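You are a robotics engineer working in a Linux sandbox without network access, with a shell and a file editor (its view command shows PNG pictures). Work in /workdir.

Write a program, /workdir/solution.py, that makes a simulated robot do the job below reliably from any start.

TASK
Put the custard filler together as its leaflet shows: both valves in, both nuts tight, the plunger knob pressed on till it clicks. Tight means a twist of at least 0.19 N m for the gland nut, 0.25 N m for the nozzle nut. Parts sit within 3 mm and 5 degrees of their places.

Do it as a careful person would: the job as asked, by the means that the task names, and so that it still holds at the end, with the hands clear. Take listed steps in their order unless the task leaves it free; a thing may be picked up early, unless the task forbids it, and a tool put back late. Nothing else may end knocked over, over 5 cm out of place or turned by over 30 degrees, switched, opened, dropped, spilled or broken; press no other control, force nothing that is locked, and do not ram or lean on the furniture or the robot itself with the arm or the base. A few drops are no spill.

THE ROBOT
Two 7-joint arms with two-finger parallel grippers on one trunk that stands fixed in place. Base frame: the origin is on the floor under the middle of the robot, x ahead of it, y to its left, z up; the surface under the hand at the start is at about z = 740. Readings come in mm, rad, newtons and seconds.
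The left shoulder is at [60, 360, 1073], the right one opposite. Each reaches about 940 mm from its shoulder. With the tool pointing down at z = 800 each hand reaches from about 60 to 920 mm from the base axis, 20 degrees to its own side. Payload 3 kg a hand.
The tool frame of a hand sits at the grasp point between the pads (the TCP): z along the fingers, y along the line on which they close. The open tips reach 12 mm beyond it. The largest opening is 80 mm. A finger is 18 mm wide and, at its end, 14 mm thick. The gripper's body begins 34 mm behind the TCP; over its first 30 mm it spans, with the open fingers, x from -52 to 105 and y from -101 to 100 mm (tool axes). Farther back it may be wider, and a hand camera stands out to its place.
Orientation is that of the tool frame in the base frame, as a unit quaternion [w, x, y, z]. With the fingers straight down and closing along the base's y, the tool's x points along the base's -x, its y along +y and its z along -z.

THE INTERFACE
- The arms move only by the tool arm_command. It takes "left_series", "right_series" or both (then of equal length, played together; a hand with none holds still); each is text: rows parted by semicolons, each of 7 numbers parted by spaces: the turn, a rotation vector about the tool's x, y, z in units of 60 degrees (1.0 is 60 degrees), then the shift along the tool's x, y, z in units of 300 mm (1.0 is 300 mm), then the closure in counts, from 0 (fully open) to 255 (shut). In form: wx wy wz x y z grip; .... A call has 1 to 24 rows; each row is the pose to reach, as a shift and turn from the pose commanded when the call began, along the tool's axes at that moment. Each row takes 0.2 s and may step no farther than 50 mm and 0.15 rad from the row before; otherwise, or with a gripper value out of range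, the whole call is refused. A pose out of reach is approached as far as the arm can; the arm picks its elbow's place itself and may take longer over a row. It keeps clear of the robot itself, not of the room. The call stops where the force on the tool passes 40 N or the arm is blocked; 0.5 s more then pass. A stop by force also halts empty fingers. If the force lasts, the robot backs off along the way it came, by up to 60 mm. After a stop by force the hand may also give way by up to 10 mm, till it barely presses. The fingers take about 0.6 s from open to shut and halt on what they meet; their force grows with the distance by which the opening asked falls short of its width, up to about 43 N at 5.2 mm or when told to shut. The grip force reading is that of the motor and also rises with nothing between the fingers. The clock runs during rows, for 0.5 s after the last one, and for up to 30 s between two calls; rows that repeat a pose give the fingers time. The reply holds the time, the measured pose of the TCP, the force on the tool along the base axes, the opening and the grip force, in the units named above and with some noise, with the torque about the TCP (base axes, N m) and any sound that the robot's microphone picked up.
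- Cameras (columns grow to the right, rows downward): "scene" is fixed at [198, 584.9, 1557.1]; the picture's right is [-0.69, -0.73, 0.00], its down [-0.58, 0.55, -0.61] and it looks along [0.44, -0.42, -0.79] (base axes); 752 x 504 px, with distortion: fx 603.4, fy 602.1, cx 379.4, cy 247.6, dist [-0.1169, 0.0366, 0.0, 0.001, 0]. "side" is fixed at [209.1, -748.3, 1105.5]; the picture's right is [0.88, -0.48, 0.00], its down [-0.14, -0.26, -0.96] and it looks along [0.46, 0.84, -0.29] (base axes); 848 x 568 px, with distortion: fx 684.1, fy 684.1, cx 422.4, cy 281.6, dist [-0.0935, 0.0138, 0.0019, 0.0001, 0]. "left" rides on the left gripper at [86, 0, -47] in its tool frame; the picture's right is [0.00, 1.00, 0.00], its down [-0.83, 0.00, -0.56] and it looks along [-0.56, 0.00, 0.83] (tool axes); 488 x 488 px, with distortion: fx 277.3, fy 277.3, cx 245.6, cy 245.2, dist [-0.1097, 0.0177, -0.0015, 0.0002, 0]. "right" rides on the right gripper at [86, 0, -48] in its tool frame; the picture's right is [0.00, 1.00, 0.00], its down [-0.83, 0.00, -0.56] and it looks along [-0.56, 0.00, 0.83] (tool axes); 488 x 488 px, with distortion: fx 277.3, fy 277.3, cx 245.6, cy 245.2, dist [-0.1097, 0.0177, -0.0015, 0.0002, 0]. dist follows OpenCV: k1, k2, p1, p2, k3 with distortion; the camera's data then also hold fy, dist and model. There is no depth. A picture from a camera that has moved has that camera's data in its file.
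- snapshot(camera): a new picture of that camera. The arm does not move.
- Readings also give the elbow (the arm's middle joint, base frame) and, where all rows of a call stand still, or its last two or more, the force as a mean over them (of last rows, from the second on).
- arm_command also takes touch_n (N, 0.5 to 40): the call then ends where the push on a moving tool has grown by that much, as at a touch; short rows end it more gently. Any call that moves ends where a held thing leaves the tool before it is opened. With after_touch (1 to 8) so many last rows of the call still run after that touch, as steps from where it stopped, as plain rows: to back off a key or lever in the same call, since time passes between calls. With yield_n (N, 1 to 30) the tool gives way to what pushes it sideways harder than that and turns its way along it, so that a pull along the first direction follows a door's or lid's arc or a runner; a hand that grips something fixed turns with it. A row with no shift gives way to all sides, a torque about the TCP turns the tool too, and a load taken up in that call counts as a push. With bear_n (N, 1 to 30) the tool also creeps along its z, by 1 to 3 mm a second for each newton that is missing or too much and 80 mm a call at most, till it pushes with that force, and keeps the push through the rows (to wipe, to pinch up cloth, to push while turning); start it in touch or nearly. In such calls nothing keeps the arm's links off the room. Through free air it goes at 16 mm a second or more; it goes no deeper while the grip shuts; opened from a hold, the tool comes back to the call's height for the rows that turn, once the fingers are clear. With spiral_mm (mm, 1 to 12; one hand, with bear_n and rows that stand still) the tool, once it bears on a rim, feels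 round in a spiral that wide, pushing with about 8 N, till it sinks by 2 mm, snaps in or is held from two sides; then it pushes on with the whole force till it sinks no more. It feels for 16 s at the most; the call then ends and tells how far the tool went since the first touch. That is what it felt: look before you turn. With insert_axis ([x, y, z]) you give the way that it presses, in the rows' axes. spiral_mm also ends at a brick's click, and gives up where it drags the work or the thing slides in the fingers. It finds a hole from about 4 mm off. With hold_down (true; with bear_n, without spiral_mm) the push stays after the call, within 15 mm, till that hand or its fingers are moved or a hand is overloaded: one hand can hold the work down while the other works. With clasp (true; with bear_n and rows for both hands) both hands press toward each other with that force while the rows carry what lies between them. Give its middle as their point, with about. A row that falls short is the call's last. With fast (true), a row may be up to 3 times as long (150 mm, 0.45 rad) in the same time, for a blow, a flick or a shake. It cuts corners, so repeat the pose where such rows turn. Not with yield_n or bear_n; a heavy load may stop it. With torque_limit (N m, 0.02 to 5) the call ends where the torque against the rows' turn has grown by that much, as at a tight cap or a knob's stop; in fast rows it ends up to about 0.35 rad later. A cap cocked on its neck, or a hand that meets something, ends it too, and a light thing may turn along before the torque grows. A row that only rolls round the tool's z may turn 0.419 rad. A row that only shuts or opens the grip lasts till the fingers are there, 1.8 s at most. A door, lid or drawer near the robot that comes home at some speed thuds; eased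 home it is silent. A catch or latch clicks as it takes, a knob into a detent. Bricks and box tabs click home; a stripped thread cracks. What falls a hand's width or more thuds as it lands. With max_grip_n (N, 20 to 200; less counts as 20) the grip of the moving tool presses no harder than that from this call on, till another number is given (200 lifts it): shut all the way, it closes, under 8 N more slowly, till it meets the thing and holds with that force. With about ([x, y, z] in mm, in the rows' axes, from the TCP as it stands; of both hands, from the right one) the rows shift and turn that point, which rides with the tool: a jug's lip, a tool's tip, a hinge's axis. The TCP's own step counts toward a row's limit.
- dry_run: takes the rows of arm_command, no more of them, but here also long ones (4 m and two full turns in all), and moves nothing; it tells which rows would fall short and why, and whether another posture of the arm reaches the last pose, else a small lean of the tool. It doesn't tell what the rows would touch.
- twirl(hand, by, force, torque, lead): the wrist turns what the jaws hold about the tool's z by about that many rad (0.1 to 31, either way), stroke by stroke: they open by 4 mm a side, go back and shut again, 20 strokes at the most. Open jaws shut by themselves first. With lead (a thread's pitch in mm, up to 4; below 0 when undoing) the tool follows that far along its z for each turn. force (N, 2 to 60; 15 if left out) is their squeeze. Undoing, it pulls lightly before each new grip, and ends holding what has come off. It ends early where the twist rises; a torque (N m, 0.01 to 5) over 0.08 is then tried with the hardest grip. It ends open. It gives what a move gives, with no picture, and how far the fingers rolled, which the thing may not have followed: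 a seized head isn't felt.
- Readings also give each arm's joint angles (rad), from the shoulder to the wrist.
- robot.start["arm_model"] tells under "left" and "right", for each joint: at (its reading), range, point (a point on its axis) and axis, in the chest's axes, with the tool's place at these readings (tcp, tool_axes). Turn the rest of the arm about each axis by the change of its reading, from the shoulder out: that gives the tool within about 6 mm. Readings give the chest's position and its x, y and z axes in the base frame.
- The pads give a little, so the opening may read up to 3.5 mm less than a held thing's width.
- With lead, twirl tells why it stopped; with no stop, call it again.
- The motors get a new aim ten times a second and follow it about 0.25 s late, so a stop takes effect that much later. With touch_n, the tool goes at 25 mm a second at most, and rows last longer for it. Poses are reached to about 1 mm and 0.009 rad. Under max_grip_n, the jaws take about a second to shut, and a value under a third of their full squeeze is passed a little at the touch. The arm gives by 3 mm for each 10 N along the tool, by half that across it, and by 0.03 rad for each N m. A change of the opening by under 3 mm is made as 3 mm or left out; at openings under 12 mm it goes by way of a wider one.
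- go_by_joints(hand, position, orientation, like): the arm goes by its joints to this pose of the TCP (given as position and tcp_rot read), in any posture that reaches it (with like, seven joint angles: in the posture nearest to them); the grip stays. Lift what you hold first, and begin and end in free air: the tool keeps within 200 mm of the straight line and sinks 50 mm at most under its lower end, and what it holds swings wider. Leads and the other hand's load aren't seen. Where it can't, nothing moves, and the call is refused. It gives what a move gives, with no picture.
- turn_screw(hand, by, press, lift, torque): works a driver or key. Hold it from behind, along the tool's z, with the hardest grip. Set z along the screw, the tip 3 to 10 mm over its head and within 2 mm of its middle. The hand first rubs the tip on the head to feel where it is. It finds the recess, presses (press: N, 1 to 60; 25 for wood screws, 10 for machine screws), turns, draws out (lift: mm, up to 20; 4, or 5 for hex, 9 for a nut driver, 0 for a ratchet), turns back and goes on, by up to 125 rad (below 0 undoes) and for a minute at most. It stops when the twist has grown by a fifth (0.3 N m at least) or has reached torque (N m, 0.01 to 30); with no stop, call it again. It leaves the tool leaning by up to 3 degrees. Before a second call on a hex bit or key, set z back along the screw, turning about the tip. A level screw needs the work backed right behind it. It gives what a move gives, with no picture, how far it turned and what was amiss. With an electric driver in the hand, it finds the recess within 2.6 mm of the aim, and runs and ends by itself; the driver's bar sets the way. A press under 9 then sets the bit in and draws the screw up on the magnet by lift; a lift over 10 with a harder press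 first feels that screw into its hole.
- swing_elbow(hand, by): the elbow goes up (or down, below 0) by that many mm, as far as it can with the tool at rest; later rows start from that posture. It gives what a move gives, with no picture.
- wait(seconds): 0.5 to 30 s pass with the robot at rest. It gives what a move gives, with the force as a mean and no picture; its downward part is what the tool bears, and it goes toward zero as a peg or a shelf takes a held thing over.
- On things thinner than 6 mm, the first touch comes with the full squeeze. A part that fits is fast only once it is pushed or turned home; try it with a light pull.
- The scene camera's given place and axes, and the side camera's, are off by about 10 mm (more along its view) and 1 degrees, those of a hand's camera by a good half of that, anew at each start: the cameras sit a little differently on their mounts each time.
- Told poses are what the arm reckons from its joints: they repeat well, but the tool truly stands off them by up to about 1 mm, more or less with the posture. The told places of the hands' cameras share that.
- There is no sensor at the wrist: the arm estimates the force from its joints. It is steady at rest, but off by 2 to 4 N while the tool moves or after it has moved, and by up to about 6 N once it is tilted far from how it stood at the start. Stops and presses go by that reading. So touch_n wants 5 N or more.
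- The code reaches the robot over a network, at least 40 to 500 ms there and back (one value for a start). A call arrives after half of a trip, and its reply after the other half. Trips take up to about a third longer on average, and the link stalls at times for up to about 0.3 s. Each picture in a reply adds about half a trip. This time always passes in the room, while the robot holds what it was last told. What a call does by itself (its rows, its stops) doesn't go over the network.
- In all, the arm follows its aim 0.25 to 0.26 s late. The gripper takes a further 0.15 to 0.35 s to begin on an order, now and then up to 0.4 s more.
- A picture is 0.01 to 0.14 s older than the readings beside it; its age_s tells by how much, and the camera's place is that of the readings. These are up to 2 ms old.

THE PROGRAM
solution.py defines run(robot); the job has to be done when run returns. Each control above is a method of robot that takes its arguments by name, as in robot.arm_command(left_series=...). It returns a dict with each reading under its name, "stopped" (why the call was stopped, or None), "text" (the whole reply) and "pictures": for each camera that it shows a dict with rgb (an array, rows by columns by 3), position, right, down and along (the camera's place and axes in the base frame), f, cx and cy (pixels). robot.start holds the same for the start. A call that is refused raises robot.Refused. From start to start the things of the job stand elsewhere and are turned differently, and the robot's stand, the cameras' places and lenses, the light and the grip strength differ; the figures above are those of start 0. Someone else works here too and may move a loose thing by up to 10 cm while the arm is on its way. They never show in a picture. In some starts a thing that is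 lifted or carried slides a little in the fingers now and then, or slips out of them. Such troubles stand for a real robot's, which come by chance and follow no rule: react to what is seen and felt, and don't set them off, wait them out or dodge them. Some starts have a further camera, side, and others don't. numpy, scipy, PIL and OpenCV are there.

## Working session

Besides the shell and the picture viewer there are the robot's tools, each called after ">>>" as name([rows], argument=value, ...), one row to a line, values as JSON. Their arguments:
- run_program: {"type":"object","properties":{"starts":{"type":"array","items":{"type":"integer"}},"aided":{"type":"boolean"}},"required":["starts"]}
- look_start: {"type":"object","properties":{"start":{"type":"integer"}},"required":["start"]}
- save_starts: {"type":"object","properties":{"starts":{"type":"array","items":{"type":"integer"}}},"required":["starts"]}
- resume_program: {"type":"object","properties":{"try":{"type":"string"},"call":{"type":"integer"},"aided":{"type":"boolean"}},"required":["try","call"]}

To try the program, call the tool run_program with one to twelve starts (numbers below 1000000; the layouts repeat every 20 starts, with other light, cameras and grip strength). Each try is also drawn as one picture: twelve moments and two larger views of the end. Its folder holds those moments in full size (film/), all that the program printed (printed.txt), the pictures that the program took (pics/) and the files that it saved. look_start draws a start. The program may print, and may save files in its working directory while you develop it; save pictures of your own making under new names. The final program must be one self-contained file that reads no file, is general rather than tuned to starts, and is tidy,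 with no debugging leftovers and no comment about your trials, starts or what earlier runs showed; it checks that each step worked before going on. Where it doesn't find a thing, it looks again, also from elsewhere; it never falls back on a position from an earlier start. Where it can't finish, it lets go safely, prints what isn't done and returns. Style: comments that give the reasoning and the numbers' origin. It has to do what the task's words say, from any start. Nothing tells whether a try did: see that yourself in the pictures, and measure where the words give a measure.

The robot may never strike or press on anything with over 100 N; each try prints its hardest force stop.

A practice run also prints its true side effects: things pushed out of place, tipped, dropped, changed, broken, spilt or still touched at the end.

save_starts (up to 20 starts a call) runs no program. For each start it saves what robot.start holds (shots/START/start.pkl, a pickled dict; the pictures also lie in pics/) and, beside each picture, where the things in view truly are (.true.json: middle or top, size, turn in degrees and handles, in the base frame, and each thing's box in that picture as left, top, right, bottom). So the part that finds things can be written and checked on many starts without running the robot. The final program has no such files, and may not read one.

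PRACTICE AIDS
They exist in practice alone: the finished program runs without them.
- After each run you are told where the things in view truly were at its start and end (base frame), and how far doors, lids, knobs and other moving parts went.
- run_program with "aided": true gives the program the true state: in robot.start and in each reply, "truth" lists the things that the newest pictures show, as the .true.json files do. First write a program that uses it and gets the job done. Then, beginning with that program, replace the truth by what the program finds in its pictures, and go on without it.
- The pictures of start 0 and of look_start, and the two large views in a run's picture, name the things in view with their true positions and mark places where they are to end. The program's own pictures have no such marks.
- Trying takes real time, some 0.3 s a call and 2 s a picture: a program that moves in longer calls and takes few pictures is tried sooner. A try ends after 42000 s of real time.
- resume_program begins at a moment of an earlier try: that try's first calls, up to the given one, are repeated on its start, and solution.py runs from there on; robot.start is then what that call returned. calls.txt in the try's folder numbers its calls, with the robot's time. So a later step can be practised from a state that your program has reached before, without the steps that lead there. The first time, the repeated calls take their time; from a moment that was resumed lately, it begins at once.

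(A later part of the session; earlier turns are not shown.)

```bash
cd /workdir && cat src/35_search.py src/40_arm.py
```

```text
# ---------------------------------------------------------------- finding things

CELL = 4.0
PLAN = np.stack(np.meshgrid(np.arange(240, 1200, CELL), np.arange(-840, 840, CELL), 0, indexing="ij"), -1)[:, :, 0]


def disc(radius):
    return cv2.getStructuringElement(cv2.MORPH_ELLIPSE, (2 * round(radius / CELL) + 1,) * 2)


def plan_map(views, paint, height):
    """The views laid over each other on a level plane: how much of a paint shows at each place."""
    total, count = 0, np.float32(0.3)
    for view in views:
        key = height, view.camera.mount.tobytes()
        if key not in view.planes:
            view.planes[key] = view.project(PLAN + UP * (TABLE + height)).astype(np.float16)
        seen = sample(view.clear, view.planes[key])
        total, count = total + seen * view.paint(paint, view.planes[key]), count + seen
    return total / count


def sweep(patches, span):
    """Match a pattern of (map, x range, y range, weight) patches at all places and headings.

    Returns the best match and its heading for each cell of the plan.
    """
    half = np.abs([patch[1:3] for patch in patches]).max() * 1.42 // CELL + 1
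    cells = np.stack(np.mgrid[-half:half + 1, -half:half + 1], -1) * CELL
    headings = np.arange(0, span, 3 * DEG)
    layers = {id(patch[0]): patch[0] for patch in patches}
    matches = []
    for heading in headings:
        x, y = np.moveaxis(cells @ turn(UP * heading)[:2, :2], -1, 0)
        kernels = dict.fromkeys(layers, 0)
        for layer, (x0, x1), (y0, y1), weight in patches:
            inside = (x > x0) & (x < x1) & (y > y0) & (y < y1)
            kernels[id(layer)] += weight * inside / inside.sum()
        matches.append(sum(cv2.filter2D(layers[k], -1, kernels[k], borderType=cv2.BORDER_CONSTANT) for k in layers))
    return np.max(matches, axis=0), headings[np.argmax(matches, axis=0)]


def peaks(match, apart, count):
    """The cells of the highest peaks of a map, so many mm apart at least."""
    match = match.copy()
    for _ in range(count):
        cell = np.unravel_index(match.argmax(), match.shape)
        yield cell
        match[np.linalg.norm(PLAN - PLAN[cell], axis=2) < apart] = -np.inf


def roundness(layer, size):
    """How far a map falls off to all sides of each cell, so that spots count and ridges do not."""
    smooth = cv2.GaussianBlur(layer, (0, 0), size)
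    xx, xy, yy = (cv2.Sobel(smooth, -1, k, 2 - k, scale=size ** 2 / 4) for k in (2, 1, 0))
    return -(xx + yy) / 2 - np.hypot((xx - yy) / 2, xy)


def standing(shape, cell, headings):
    return Thing(shape, pose(PLAN[cell] + UP * TABLE, turn(UP * headings[cell])))


def likeness(thing, views, others=(), shifts=np.zeros((1, 3))):
    """How well the pictures show the thing, from 0 to 1, for each of some shifts of it.

    Half of it is edges where the shape has them, half the right paints, ending at its outline.
    """
    shape, total, count = thing.shape, np.zeros(len(shifts)), 0.3
    pick = slice(None, None, len(shape.skin) // 250 + 1)
    skin, paints = shape.skin[pick], shape.paints[pick]
    for view in views:
        def moved(points, pixels):
            return pixels[:, None] + shifts @ view.slopes(points)

        points, pixels, normals, weights = view.edges(thing, others)
        if len(points) < 15:
            continue
        eye, local = within(thing.pose, view.eye), within(thing.pose, points)
        # An edge is part of the outline if the line of sight just outside it never meets the thing.
        slopes = view.slopes(points)
        outside = local + 0.5 * unit((slopes * normals[:, None]).sum(2)) @ thing.pose[:3, :3]
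        outline = weights * ~(shape.blocks(outside, eye) | shape.blocks(outside, 2 * outside - eye))
        length = max(outline.sum(), 0.3 * weights.sum())
        at = moved(points, pixels)
        grain = sample(view.soft_grain if len(shifts) > 1 else view.grain, at)
        x, y = normals.T
        support = (x * x - y * y)[:, None] * grain[..., 0] + (2 * x * y)[:, None] * grain[..., 1]
        edges = 0.3 + (weights + outline) @ (support - 0.3) / (1.5 * length + 0.5 * weights.sum())
        spots = skin[:, :3] + 0.3 * skin[:, 3:]
        facing = (unit(eye - spots) * skin[:, 3:]).sum(1)
        facing[shape.blocks(spots, eye)] = 0
        spots = carry(thing.pose, spots)
        share = view.shows(spots[facing > 0.3], others).mean() if (facing > 0.3).any() else 0
        facing[~view.shows(spots, others)] = 0
        if (facing > 0.3).sum() < 3:
            continue
        painted = 0
        for paint in np.unique(paints[facing > 0.3]):
            those = (paints == paint) & (facing > 0.3)
            painted += facing[those] @ view.paint(paint, moved(spots[those], view.project(spots[those])))
        beyond = view.paint(shape.paints[0], at + 3 * normals[:, None])
        painted = painted / facing[facing > 0.3].sum() - 0.5 * outline @ beyond / length
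        total += share * (edges + painted) / 2
        count += share
    return total / count


def best_views(views, place, count, others=()):
    """The views that show a place largest and most freely."""
    around = place + corners(box(*[(-15, 15)] * 3))
    merits = [view.shows(around, others).mean() ** 2 / np.linalg.norm(view.eye - place) for view in views]
    return [views[k] for k in np.argsort(merits)[::-1][:count] if merits[k] > 0]


def rests(shape, place, tilt):
    """Poses of a part at rest on the table at one tilt, with its thickest part over a place."""
    thick = UP * shape.profile[shape.profile[:, 0] > 0.95 * shape.profile[:, 0].max(), 1].mean()
    count = max(1, round(math.sin(tilt * DEG) * max(12, 0.7 * shape.size)))
    for heading in np.arange(count) * 2 * math.pi / count:
        axes = turn(UP * heading) @ turn([0, tilt * DEG, 0])
        foot = place - axes @ thick
        yield pose([foot[0], foot[1], TABLE - (shape.hull @ axes[2]).min()], axes)


def overlaps(thing, others):
    """Whether a guess stands inside something that is already known."""
    for other in others:
        if other.shape is LEAFLET:
            x, y, z = within(other.pose, carry(thing.pose, thing.shape.hull)).T
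            inside = ((np.abs(x) < 212) & (z < -1)).mean() > 0.03
        else:
            gap = np.linalg.norm(other.shape.skin[:, :3] - within(other.pose, thing.middle), axis=1).min()
            inside = other.shape.paints[0] != "wood" and (gap < 4 or np.linalg.norm(other.middle - thing.middle) < 15)
        if inside:
            return True
    return False


def search(shape, views, others, area=True, levels=(0, 10), enough=0.62):
    """Look for a part, standing or lying, within an area of the plan. Returns the best guess."""
    radius = shape.profile[:, 0].max()
    layers = [plan_map(views, shape.paints[0], level + 7) for level in levels]
    if shape is HOPPER:  # from above, it shows mostly its dark inside
        layers.append((plan_map(views, "bore", levels[0] + 75) + plan_map(views, "bore", levels[0] + 135)) / 2)
    blobs = np.max([roundness(layer, 0.75 * radius / CELL) for layer in layers], axis=0) * area
    for other in others:
        if other.shape is LEAFLET:
            x, y, z = np.moveaxis(within(other.pose, PLAN + UP * TABLE), -1, 0)
            blobs[(np.abs(x) < 235) & (z < 8)] = 0
        elif other.shape.paints[0] != "wood" and (other.shape is not BASE or max(levels) < 20):
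            low = carry(other.pose, other.shape.hull)
            outline = (low[low[:, 2] < TABLE + 40, :2] - PLAN[0, 0, :2])[:, ::-1] / CELL
            if len(outline):
                cv2.fillConvexPoly(blobs, cv2.convexHull(outline.round().astype(np.int32)), 0)
    seeds = [PLAN[cell] for cell in peaks(blobs, 25, 8) if blobs[cell] > max(0.01, 0.2 * blobs.max())]
    steps = np.linspace(-1, 1, 11) * max(10, 0.7 * radius)
    shifts = np.array(list(itertools.product(steps, steps, levels)))
    best = Thing(shape, np.eye(4))
    for tilt in (0, *RESTING_TILTS[shape]):
        guesses = []
        for seed in seeds:
            near = best_views(views, seed + UP * (TABLE + 20), 3, others)
            for frame in rests(shape, seed, tilt):
                match = likeness(Thing(shape, frame), near, others, shifts)
                guesses.append((match.max(), shifted(frame, shifts[match.argmax()])))
        for _, frame in sorted(guesses, key=lambda guess: -guess[0])[:3]:
            thing = Thing(shape, frame)
            near = best_views(views, thing.middle, 6, others)
            refine(thing, near, others, (8, 8, 4, 0.2, 0.2, 0.2), (5, 4, 3, 3, 2, 2))
            thing.match = likeness(thing, near, others)[0]
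            if thing.match > best.match and not overlaps(thing, others):
                best = thing
        if best.match > enough and best.axis[2] > 0.99:
            break
    return best


# Degrees from upright at which a part may rest: on its side, on its head, or against an edge.
RESTING_TILTS = {VALVE: (104,), NOZZLE: (98, 80), NOZZLE_NUT: (22, 90, 180), PLUNGER: (95, 80), COLLAR: (30, 90),
                 GLAND_NUT: (22, 90, 180), KNOB: (22, 60, 130, 180), HOPPER: (90,), LID: (22, 135, 180)}
LYING = {VALVE: 104, NOZZLE: 98, PLUNGER: 94.5, HOPPER: 90}


def find_base(views, others=(), cameras=()):
    """The green plate beside the steel block gives the base's place, the red label its heading."""
    green, red = (plan_map(views, paint, 21) for paint in ("green", "red"))
    match, headings = sweep([(green, (-115, 115), (34, 56), 1), (green, (-115, 115), (-56, -34), 1),
                             (green, (-135, 135), (64, 80), -1), (green, (-135, 135), (-80, -64), -1),
                             (green, (128, 144), (-56, 56), -0.5), (green, (-144, -128), (-56, 56), -0.5),
                             (red, (-28, 28), (-51, -37), 1)], 2 * math.pi)
    base = standing(BASE, next(peaks(match, 1, 1)), headings)
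    refine(base, views, others, (20, 20, 2, 0.002, 0.002, 1), (14, 12, 10, 8, 6, 5, 4, 3, 2, 2), cameras=cameras)
    base.match = likeness(base, best_views(views, base.middle, 6), others)[0]
    return base


def find_leaflet(views, others):
    """The leaflet shows as a white strip, 420 mm long, that rises out of the wood."""
    white, wood = plan_map(views, "white", 3), plan_map(views, "wood", 3)
    match, headings = sweep([(white, (-205, 205), (2, 26), 1), (wood, (-205, 205), (-26, -4), 1),
                             (white, (-250, -218), (0, 20), -0.4), (white, (218, 250), (0, 20), -0.4)], 2 * math.pi)
    guesses = []
    for cell in peaks(match, 60, 6):
        leaflet = standing(LEAFLET, cell, headings)
        leaflet.pose = leaflet.pose @ pose(axes=turn([LEAFLET_LEAN, 0, 0]))
        refine(leaflet, views, others, STANDING, (8, 5, 3, 2), pivot=np.zeros(3))
        leaflet.match = likeness(leaflet, views, others)[0]
        guesses.append(leaflet)
    return max(guesses, key=lambda thing: thing.match)


def find_boards(views, others):
    """The two boards are lighter than the table. Each has a ring, 70 to 75 mm off both middle lines."""
    wood = plan_map(views, "wood", 10)
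    light = (2 * plan_map(views, "light wood", 10) - wood) / (wood + 0.05)
    patches = []
    for side, (near, far, weight) in itertools.product((-1, 1), ((124, 139, 1), (141, 154, -1))):
        band = sorted((side * near, side * far))
        patches += [(light, (-125, 125), band, weight), (light, band, (-125, 125), weight)]
    match, headings = sweep(patches, math.pi / 2)
    found = []
    for cell in peaks(match * (cv2.blur(wood, (65, 65)) > 0.6), 270, 2):
        board = standing(BOARD, cell, headings)
        near = best_views(views, board.middle, 6)
        refine(board, near, others, STANDING, (5, 3, 2))
        rings = [Thing(shape, board.pose @ pose(axes=turn(UP * quarter * math.pi / 2)) @ pose((x, 70, 10)))
                 for shape, x in ((TALL_RING, 75), (LOW_RING, 70)) for quarter in range(4)]
        found += [board, max(rings, key=lambda ring: likeness(ring, near, others)[0])]
    return found


def find_table(views):
    """Two maps: where the table's top is, and where something larger than any part covers it."""
    wood = np.maximum(plan_map(views, "wood", 5), plan_map(views, "wood", 25))
    bare = cv2.morphologyEx(np.uint8(wood > 0.6), cv2.MORPH_OPEN, disc(12))
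    outlines = cv2.findContours(bare, cv2.RETR_EXTERNAL, cv2.CHAIN_APPROX_SIMPLE)[0]
    top = cv2.fillConvexPoly(np.zeros_like(bare), cv2.convexHull(max(outlines, key=cv2.contourArea)), 1)
    return top, cv2.dilate(cv2.morphologyEx(np.uint8(wood < 0.4), cv2.MORPH_OPEN, disc(36)), disc(12))


# ---------------------------------------------------------------- arms

OPEN = 80.0
ROWS = 23  # in one call; they then turn by less than half a turn
FORCE_STOP = 40.0
STIFFNESS = 3.3  # N for each mm that the arm gives along the tool, at the most
GRIP_FORCE = 32  # the pads then slip on a nut at about 0.5 N m, which also keeps its thread from harm


class Trouble(Exception):
    """Something went otherwise than planned, so the step has to be taken up afresh."""


class Kinematics:
    def __init__(self, model, chest, sign):
        self.sign, self.zero = sign, np.array(model["at"])
        self.points, self.hinges = carry(chest, model["point"]), unit(model["axis"]) @ chest[:3, :3].T
        self.tool = chest @ pose(model["tcp"], np.array(model["tool_axes"]).T)
        self.low, self.high = np.array(model["range"]).T + [[0.12], [-0.12]]
        self.low[3] = 0.8  # the arm is fully stretched with its elbow at 0.47; this spares 10 mm

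    def azimuth(self, places):
        reach = places - self.points[0]
        return np.arctan2(reach[..., 1], reach[..., 0])

    def forward(self, joints):
        """The tool's place and axes, and each joint's place and hinge, for rows of joint angles."""
        axes, place = np.tile(np.eye(3), (len(joints), 1, 1)), np.zeros((len(joints), 3))
        points, hinges = [], []
        for point, hinge, angle in zip(self.points, self.hinges, (joints - self.zero).T):
            points.append(place + axes @ point)
            hinges.append(axes @ hinge)
            axes = axes @ turn(angle[:, None] * hinge)
            place = points[-1] - axes @ point
        return place + axes @ self.tool[:3, 3], axes @ self.tool[:3, :3], np.stack(points, 1), np.stack(hinges, 1)

    def solve(self, frames):
        """Joint angles for some tool poses, with the elbow up (damped least squares).

        Also gives their strain: 0 far from the joints' ends, about 1 at one, infinite out of reach.
        """
        azimuth = self.azimuth(frames[:, :3, 3])
        roll = self.sign * (tool_angles(frames)[:, 0] - azimuth)
        middle = (self.low[6] + self.high[6]) / 2
        joints = np.tile([0, 0.4, 0, 1.8, 0, 1.0, 0], (len(frames), 1))
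        joints[:, 0], joints[:, 6] = -self.sign * azimuth, middle + wrap(roll - middle)
        for _ in range(16):
            place, axes, points, hinges = self.forward(joints)
            error = np.c_[(frames[:, :3, 3] - place) / 300, rotvec(frames[:, :3, :3] @ axes.swapaxes(1, 2))]
            slopes = np.dstack([np.cross(hinges, place[:, None] - points) / 300, hinges])
            step = (slopes @ np.linalg.solve(slopes.swapaxes(1, 2) @ slopes + 0.002 * np.eye(6), error[..., None]))
            joints = np.clip(joints + step[..., 0].clip(-0.4, 0.4), self.low, self.high)
        strain = (ramp(np.minimum(joints - self.low, self.high - joints), 0.5, 0) ** 2).sum(1)
        strain += ramp(np.abs(joints[:, 4]), 1.0, 2.0)  # a far-turned forearm is near the wrist's flip
        return joints, np.where(np.linalg.norm(error, axis=1) < 0.004, strain, np.inf)

    def balls(self, joints):
        """Centres and radii of balls round the wrist and the forearm."""
        place, axes, points, _ = self.forward(joints)
        flange = [place - back * axes[:, :, 2] for back in (135, 180, 225)]
        forearm = [points[:, 5] + share * (points[:, 3] - points[:, 5]) for share in (0, 0.25, 0.5)]
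        return np.stack(flange + forearm, 1), np.array([50, 55, 60, 85, 75, 70])


class Arm:
    def __init__(self, rig, side):
        start = rig.robot.start
        self.rig, self.side, self.sign = rig, side, 1 if side == "left" else -1
        chest = pose(start["chest position"], np.array(start["chest axes"]).T)
        self.kinematics = Kinematics(start["arm_model"][side], chest, self.sign)
        self.camera = Camera()
        self.aim = self.pose  # as last commanded; a push bends the arm away from it
        self.opening, self.parked = OPEN, False
        self.load = self.held = None  # the thing in the fingers, and its pose in the tool frame
        self.load_width = 0.0

    def read(self, name):
        return np.array(self.rig.reply[f"{self.side}_{name}"], float)

    @property
    def pose(self):
        return pose(self.read("position"), Rotation.from_quat(np.roll(self.read("tcp_rot"), -1)).as_matrix())

    @property
    def width(self):
        return float(self.read("width"))

    @property
    def push(self):
        """How hard the hand bears down on what is under it."""
        return self.read("contact_force")[2]

    def look(self):
        picture = self.rig.robot.snapshot(camera=self.side)["pictures"][self.side]
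        return View(self.camera, picture, self.pose, self.width)

    def series(self, frames):
        steps = inverse(self.aim) @ np.array(frames)
        rows = np.c_[rotvec(steps[:, :3, :3]) / (60 * DEG), steps[:, :3, 3] / 300]
        grip = round(255 * (1 - self.opening / OPEN))
        return {self.side + "_series": "; ".join(" ".join(f"{v:.5f}" for v in row) + f" {grip}" for row in rows)}

    def play(self, frames, **options):
        """Lead the tool through some poses. Returns why it stopped early, if it did."""
        for first in range(0, len(frames), ROWS):
            rows = frames[first:first + ROWS]
            stop = self.rig.command(**self.series(rows), max_grip_n=GRIP_FORCE, **options)["stopped"]
            self.aim = self.pose if stop else rows[-1]
            if self.load:
                self.load.pose = self.pose @ self.held
                if self.width < self.load_width - 3 or "left the tool" in (stop or ""):
                    name, self.load.lost, self.load = self.load.shape.name, True, None
                    raise Trouble(f"the {name} slipped out of the fingers")
            if stop:
                return stop
        return None

    def line(self, start, goal, step, swing=None):
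        """Poses along a straight line. The heading turns by swing, or else the shorter way."""
        angles, way = tool_angles(start), goal[:3, 3] - start[:3, 3]
        change = wrap(tool_angles(goal) - angles)
        if swing is not None:
            change[0] = swing + wrap(change[0] - swing)
        count = max(1, math.ceil(np.linalg.norm(way) / step), math.ceil(np.abs(change).sum() / 0.13))
        shares = np.arange(1, count + 1) / count
        return np.array([pose(start[:3, 3] + k * way, tool_axes(*(angles + k * change))) for k in shares])

    def swing(self, goal):
        """About how far the heading has to turn to a goal, so that the last joint stays in range."""
        roll = self.kinematics.solve(goal[None])[0][0, 6] - self.read("joint angles")[6]
        return self.sign * roll + self.kinematics.azimuth(goal[:3, 3]) - self.kinematics.azimuth(self.read("position"))

    def reaches(self, frames):
        return np.isfinite(self.kinematics.solve(np.array(frames))[1])

    def drawn_in(self, frame, reach):
        """A pose moved toward the shoulder till it is that near, and up to 40 mm more if out of reach."""
        out = (frame[:3, 3] - self.kinematics.points[0]) * (1, 1, 0)
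        frames = [shifted(frame, unit(out) * (min(0, reach - np.linalg.norm(out)) - k)) for k in range(0, 50, 10)]
        return frames[self.reaches(frames).argmax()]

    def course(self, start, goal):
        """A level path between two poses. Far out, the tool can only turn after coming nearer."""
        path = self.line(start, goal, 40, self.swing(goal))
        if self.reaches(path).all():
            return path
        first, last = self.drawn_in(start, 650), self.drawn_in(goal, 650)
        legs = (start, first, 40), (first, last, 40, self.swing(last)), (last, goal, 40)
        return np.vstack([self.line(*leg) for leg in legs])

    def sweep(self, path):
        """Follow a path through free air, as far as a dry run finds it in reach."""
        for first in range(0, len(path), ROWS - 1):
            rows = path[first:first + ROWS - 1]
            verdict = self.rig.robot.dry_run(**self.series(rows))["text"]
            stop = verdict if "fall short" in verdict else self.play([*rows, rows[-1]])
            if stop:
                raise Trouble(stop)

    def creep(self, goal, step=4.0):
        """Go slowly in a straight line, up to a touch. Returns whether something was touched.

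        Readings jump by some newtons in motion, so a touch counts once it comes again on the spot.
        """
        last = np.full(3, np.inf)
        while self.play(self.line(self.aim, goal, step), touch_n=10):
            if np.linalg.norm(self.pose[:3, 3] - last) < 2:
                return True
            last = self.pose[:3, 3]
        return False

    def bear(self, floor, force, until=lambda: False):
        """Go straight down to a height, or until the hand pushes with some force; then ease off.

        From the first touch on it goes in short, still steps. Returns the height that it got to.
        """
        limit = min(self.push + force, FORCE_STOP - 2)
        self.play(self.line(self.aim, shifted(self.aim, UP * (floor - self.pose[2, 3])), 1.3), touch_n=8)
        for _ in range(40):
            step = min(3, (limit - self.push) / STIFFNESS, self.pose[2, 3] - floor)
            if step < 0.5 or until() or self.play([shifted(self.aim, -UP * step * k) for k in (0.5, 1, 1, 1)]):
                break
        height = self.pose[2, 3]
        self.rise(max(0, height - self.aim[2, 3]), 3)
        return height

    def settle(self, goal):
        """A move ends up to 1 mm off its aim; a second, short one takes most of that out."""
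        for _ in range(2):
            self.aim, miss = self.pose, inverse(self.pose) @ goal
            if np.linalg.norm(miss[:3, 3]) + 50 * np.linalg.norm(rotvec(miss[:3, :3])) > 0.5:
                self.play([*self.line(self.aim, goal, 4), goal])

    def rise(self, by, step=8.0):
        self.play(self.line(self.aim, shifted(self.aim, UP * by), step))

    def set_opening(self, opening):
        """Move the fingers, and let go of what they hold. A change by under 3 mm would be left out."""
        self.load = None
        if abs(opening - self.opening) >= 3:
            self.opening = min(opening, OPEN)
            self.play([self.aim] * 3)

    def boxes(self):
        """The hand as it is, with a box round its load."""
        boxes = hand_boxes(self.width, BODY_MARGIN)
        if self.load:
            points = carry(self.held, self.load.shape.hull)
            boxes = np.vstack([boxes, [[points.min(0), points.max(0)]]])
        return boxes


class Rig:
    """The robot, with its latest readings and all that it has heard."""

    def __init__(self, robot):
        self.robot, self.reply, self.sounds = robot, robot.start, []
        self.arms = [Arm(self, side) for side in ("left", "right")]

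    def command(self, **arguments):
        self.reply = self.robot.arm_command(**arguments)
        self.sounds += [line for line in self.reply["text"].splitlines() if line.startswith("heard")]
        return self.reply
```

```bash
cd /workdir && cat src/50_scene.py src/55_plan.py
```

```text
# ---------------------------------------------------------------- the table and what is on it

BODY_MARGIN = 1.0  # the gripper's body is known less exactly than its fingertips
LEAST_GAP = 1.5
FAR_GAP = 30.0  # gaps are not measured beyond this
MOVED_BY = 100.0  # how far someone may shift a thing unseen
CLOTH_HEIGHT = 55.0  # of a crumpled napkin; taken for anything unknown that covers the table


def box_gaps(frames, boxes, points):
    """For each tool pose, the least distance between the tool's boxes and some points."""
    frames, boxes = frames.astype(np.float32), boxes.astype(np.float32)
    local = (points.astype(np.float32) - frames[:, None, :3, 3]) @ frames[:, :3, :3]
    low, high = boxes[:, 0].min(0) - FAR_GAP, boxes[:, 1].max(0) + FAR_GAP
    which, index = np.nonzero((local[..., 2] < high[2]) & (local[..., 0] > low[0]) & (np.abs(local[..., 1]) < high[1]))
    near, gaps = local[which, index].T.copy(), np.full(len(frames), FAR_GAP ** 2, np.float32)
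    squares = [sum(np.maximum(np.maximum(a - p, p - b), 0) ** 2 for p, a, b in zip(near, *bounds)) for bounds in boxes]
    np.minimum.at(gaps, which, np.min(squares, axis=0))
    return np.sqrt(gaps)


class Scene:
    def __init__(self, views, cameras):
        self.base = find_base(views, cameras=cameras)
        self.leaflet = find_leaflet(views, [self.base])
        self.furniture = [self.leaflet, *find_boards(views, [self.base, self.leaflet])]
        self.top, self.covered = find_table(views)
        self.parts, self.mounted = [], []
        x, y, z = np.moveaxis(within(self.leaflet.pose, PLAN + UP * TABLE), -1, 0)
        known = (np.abs(x) < 290) & (z < 30) | (np.abs(within(self.base.pose, PLAN)[..., :2]) < (170, 110)).all(2)
        cloth = cv2.erode(self.covered & cv2.erode(self.top, disc(20)) & ~known, disc(16))[::2, ::2]
        self.cloth = PLAN[::2, ::2][cloth > 0] + UP * (TABLE + CLOTH_HEIGHT)
        self.area = cv2.dilate(self.top, disc(8)) * (1 - 0.75 * self.covered)

    def things(self, *without):
        return [t for t in (self.base, *self.furniture, *self.parts) if t not in without and not t.lost]

    def ground(self, points, margin=0.0):
        """The height of the table or board under each point."""
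        boards = [(np.abs(within(t.pose, points)[..., :2]) < BOARD_HALF + margin).all(-1)
                  for t in self.furniture if t.shape is BOARD]
        return TABLE + BOARD.height * np.any(boards, axis=0)

    def obstacles(self, place, reach, *without):
        """Points on all that stands within reach of a place."""
        points = np.vstack([self.cloth] + [carry(t.pose, t.shape.cloud) for t in self.things(*without)])
        return points[np.linalg.norm(points[:, :2] - place[:2], axis=1) < reach]

    def gaps(self, frames, boxes, obstacles):
        """How far the hand stays from the obstacles and the table at each pose."""
        tips = corners(boxes) @ frames[:, :3, :3].swapaxes(1, 2)
        tips += frames[:, None, :3, 3]
        gaps = np.minimum((tips[..., 2] - self.ground(tips, 2)).min(1), FAR_GAP)
        near = gaps > 0
        if near.any():
            obstacles = obstacles[obstacles[:, 2] > tips[near, :, 2].min() - FAR_GAP]
            gaps[near] = np.minimum(gaps[near], box_gaps(frames[near], boxes, obstacles))
        return gaps

    def strain(self, arm, frames, *without):
        """The arm's strain at each pose; infinite also where the wrist or forearm would touch."""
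        joints, strain = arm.kinematics.solve(frames)
        centres, radii = arm.kinematics.balls(joints)
        tall = self.obstacles(frames[0, :3, 3], np.inf, *without)
        gaps = cKDTree(tall[tall[:, 2] > TABLE + 25][::3]).query(centres, distance_upper_bound=100)[0]
        gaps = np.minimum(gaps, centres[..., 2] - TABLE - BOARD.height) - radii
        return np.where(gaps.min(1) > 5, strain, np.inf)

    def passable(self, arm, path):
        """Whether a path clears everything, also if someone has shifted one of the tall things."""
        boxes = arm.boxes()
        tips = corners(boxes) @ path[:, :3, :3].swapaxes(1, 2) + path[:, None, :3, 3]
        for thing in self.things(arm.load, *self.furniture):
            near = np.linalg.norm(tips[..., :2] - thing.middle[:2], axis=2) < thing.shape.size + MOVED_BY
            if (near & (tips[..., 2] < carry(thing.pose, thing.shape.cloud)[:, 2].max() + 12)).any():
                return False
        return self.gaps(path, boxes, self.obstacles(path[0, :3, 3], np.inf, arm.load)).min() > 20

    def move(self, thing, frame):
        """Note a thing's new pose. What is mounted on the base goes with it."""
        for part in self.mounted if thing is self.base else ():
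            part.pose = frame @ inverse(thing.pose) @ part.pose
        thing.pose = frame

    @contextlib.contextmanager
    def supposing(self, thing, frame):
        before, thing.pose = thing.pose, frame
        yield
        thing.pose = before

    def free_spots(self, near, count=5):
        """Places on bare, level wood with the most room round them, close to a given one."""
        taken = self.covered | (self.top == 0)
        points = np.vstack([carry(t.pose, t.shape.pieces[0].rings[:, :3] if t.shape is BOARD else t.shape.cloud)
                            for t in self.things()])
        cells = ((points[:, :2] - PLAN[0, 0, :2]) / CELL).round().astype(int)
        taken[tuple(cells[((cells >= 0) & (cells < taken.shape)).all(1)].T)] = 1
        room = cv2.distanceTransform(np.uint8(taken == 0), cv2.DIST_L2, 5) * CELL
        merit = np.minimum(room, 75) - np.linalg.norm((PLAN[..., :2] - near) * (0.15, 0.07), axis=2)
        places = [PLAN[cell] for cell in peaks(merit, 100, count) if room[cell] > 40]
        return [place + UP * self.ground(place) for place in places]


# ---------------------------------------------------------------- grasps

# Where each part can be gripped: from and to what height, and the diameter there.
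GRIPS = {VALVE: [(9, 33, 11.5), (2, 7.5, 24.7)], NOZZLE: [(52, 77, 8.2), (10.5, 25, 23.4)], NOZZLE_NUT: [(0.5, 16.5, 46.4)],
         PLUNGER: [(68, 99, 11.7), (20, 50, 11.7), (3, 18, 25.8)], GLAND_NUT: [(0.5, 16.5, 46.2)], COLLAR: [(0.5, 14.5, 24.6)],
         KNOB: [(18, 28, 43.1)], HOPPER: [(100, 131, 57.8)], LID: [(11.5, 27.5, 19.3)]}
LEANS = np.r_[0, np.outer((10, 20, 30, 40, 50, 58, 66, 74, 90, 105, 120, 135, 148, 162), (-1, 1)).ravel(), 180] * DEG
PAD_MIDDLE, PAD_HALF = np.array([0, 0, 2.0]), np.array([9.0, 10.0])
PICK_PLAY, RELEASE_PLAY = (16.0, 9.0), 8.0  # how much wider than the part the fingers open

Grasp = collections.namedtuple("Grasp", "cost lean pose width")  # pose: of the tool in the part's frame
Plan = collections.namedtuple("Plan", "cost arm grasp frame opening")


def spins(step=15):
    return np.array([pose(axes=turn(UP * angle * DEG)) for angle in np.arange(0, 360, step)])


def grip_pose(height, lean, across=0.0):
    """The tool in a part's frame, leaning against its axis, with the pads' middle at some height."""
    axes = tool_axes(0, lean)
    return pose((across, 0, height) - axes @ PAD_MIDDLE, axes)


@functools.cache
def grasps(shape, zone, lean, fine=1):
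    """Ways to hold a part by one zone at one lean, with its axis between the pads; the best first."""
    low, high, width = zone
    ways = []
    heights = np.arange(high + 6, low - 4, -(high - low) / 7 / fine)
    for across, height in itertools.product(np.arange(-9, 9.1, 3 / fine), heights):
        frame = grip_pose(height, lean, across)
        # The hold is the length of the line of contact, which counts less near a pad's border.
        contact = within(frame, UP * np.arange(low, high, 0.5)[:, None]) - PAD_MIDDLE
        hold = 0.5 * ramp((PAD_HALF - np.abs(contact[:, ::2])).min(1), 0, 4).sum()
        if hold > 3:
            ways.append(Grasp(12 / min(hold, 13) + 0.01 * abs(across) + 1.5 * min(abs(lean), 1), lean, frame, width))
    gaps = box_gaps(np.array([way.pose for way in ways]), hand_boxes(width + 4, BODY_MARGIN), shape.cloud)
    return sorted((way for way, gap in zip(ways, gaps) if gap >= LEAST_GAP), key=lambda way: way.cost)


def levelled(frame):
    """A part's pose, turned about its own axis so that its y is level."""
    across = unit(np.cross(UP, frame[:3, 2]) + (0, 1e-6, 0))
    return pose(frame[:3, 3], Rotation.from_matrix(
        np.column_stack([np.cross(across, frame[:3, 2]), across, frame[:3, 2]])).as_matrix())


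def tightness(gaps):
    """The cost of passing close by something."""
    return np.where(gaps >= LEAST_GAP, 3 / np.maximum(gaps, LEAST_GAP) + ramp(gaps, 12, 0), np.inf)


class Site:
    """A pose at which a part is picked up or put down, with the costs of the hand's ways round it."""

    def __init__(self, scene, arm, part, frame, drops=(0,)):
        self.scene, self.arm, self.part, self.drops = scene, arm, part, np.array(drops)
        self.frames = levelled(frame) @ spins()
        self.obstacles = scene.obstacles(carry(frame, part.shape.middle), 210, part)

    def strains(self, tools):
        """Costs for each of some tool poses in the part's frame and each spin, there and 100 mm higher."""
        frames = (self.frames @ np.array(tools)[:, None]).reshape(-1, 4, 4)
        costs = np.full(len(frames), np.inf)
        # The fingers have to point downward and close about level.
        usable = (frames[:, 2, 2] < -0.25) & (np.abs(frames[:, 2, 1]) < 0.5)
        if usable.any():
            low = frames[usable]
            strain = self.scene.strain(self.arm, np.vstack([low, shifted(low, UP * 100)]), self.part)
            costs[usable] = strain.reshape(2, -1).max(0) + 1 + low[:, 2, 2] + np.abs(low[:, 2, 1])
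            costs[usable] += 0.05 * np.abs(wrap(tool_angles(low)[:, 0] - self.arm.kinematics.azimuth(low[:, :3, 3])))
        return costs.reshape(len(tools), -1)

    def best(self, tool, opening, strains):
        """The cost, tool pose and height of letting go for the best spin of one grasp."""
        usable = np.isfinite(strains)
        frames = self.frames[usable] @ tool
        best = np.inf, None, None
        for drop in self.drops if usable.any() else ():
            gaps = self.scene.gaps(shifted(frames, UP * drop), hand_boxes(opening, BODY_MARGIN), self.obstacles)
            costs = strains[usable] + tightness(gaps) + 0.4 * drop
            if costs.min() < best[0]:
                best = costs.min(), frames[costs.argmin()], drop
            if gaps.max() > 4:
                break
        return best


def plan_transfer(scene, arms, part, target, drops=(0,)):
    """The best way for an arm to take a part from where it rests to a target pose, or None."""
    kinds = list(itertools.product(GRIPS[part.shape], LEANS))
    typical = [grip_pose((low + high) / 2, lean) for (low, high, _), lean in kinds]
    faces = [part.pose]
    if part.shape is COLLAR:  # it fits either way up
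        faces.append(part.pose @ pose(UP * COLLAR.height, turn((math.pi, 0, 0))))
    options = []
    for arm, face in itertools.product(arms, faces):
        sites = Site(scene, arm, part, face), Site(scene, arm, part, target, drops)
        for kind, *strains in zip(kinds, *(site.strains(typical) for site in sites)):
            least = sum(strain.min() for strain in strains)
            if np.isfinite(least):
                options += [(way.cost + least, way, sites, strains) for way in grasps(part.shape, *kind)]
    best = Plan(np.inf, None, None, None, None)
    for least, way, (source, goal), (picking, placing) in sorted(options, key=lambda option: option[0]):
        if least + 1 >= best.cost:
            break
        for penalty, play in enumerate(PICK_PLAY):
            cost, frame, _ = source.best(way.pose, way.width + play, picking)
            cost += way.cost + penalty
            if cost + placing.min() < best.cost:
                cost += goal.best(way.pose, way.width + RELEASE_PLAY, placing)[0]
                if cost < best.cost:
                    best = Plan(cost, source.arm, way, frame, way.width + play)
                break
    return best if best.arm else None


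def plan_strokes(scene, arms, nut, seat):
    """The arm, the grasp, and the first angle and the span of the best stroke round a nut; or None.

    The nozzle's tip has to pass beside the palm, so the hand leans on its nut, and then the
    barrel leaves it as little as 10 degrees to turn in when it has to lean that way for reach.
    """
    step = 2
    frames = seat @ spins(step)
    obstacles = scene.obstacles(seat[:3, 3], 170, nut)
    core = scene.obstacles(seat[:3, 3], 20, nut)  # stands the same way to the hand at any angle
    best = np.inf, None
    for lean in np.array([0, 10, -10, 20, -22, -26, -30, -36, -44]) * DEG:
        if 1.5 * abs(lean) + 3 > best[0]:
            break
        strains = [scene.strain(arm, frames @ grip_pose(12, lean), nut) for arm in arms]
        reached = np.isfinite(strains).any(0)
        for way in grasps(nut.shape, GRIPS[nut.shape][0], lean, 2) if reached.any() else ():
            boxes = hand_boxes(way.width + RELEASE_PLAY, BODY_MARGIN)
            if way.cost + 2 > best[0] or scene.gaps(frames[:1] @ way.pose, boxes, core)[0] < LEAST_GAP:
                continue
            gaps = np.zeros(len(frames))
            gaps[reached] = scene.gaps(frames[reached] @ way.pose, boxes, obstacles)
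            for arm, strain in zip(arms, strains):
                costs = np.tile(strain + 0.5 * tightness(gaps), 2)
                for span in (8, 10, 12, 14, 18, 24, 32, 44, 60, 80, 104, 136):
                    worst = np.lib.stride_tricks.sliding_window_view(costs, span // step + 1).max(1)
                    cost = way.cost + worst.min() + 120 / span
                    if cost < best[0]:
                        best = cost, (arm, way, (worst.argmin() * step + span) * DEG, span * DEG)
    return best[1]
```

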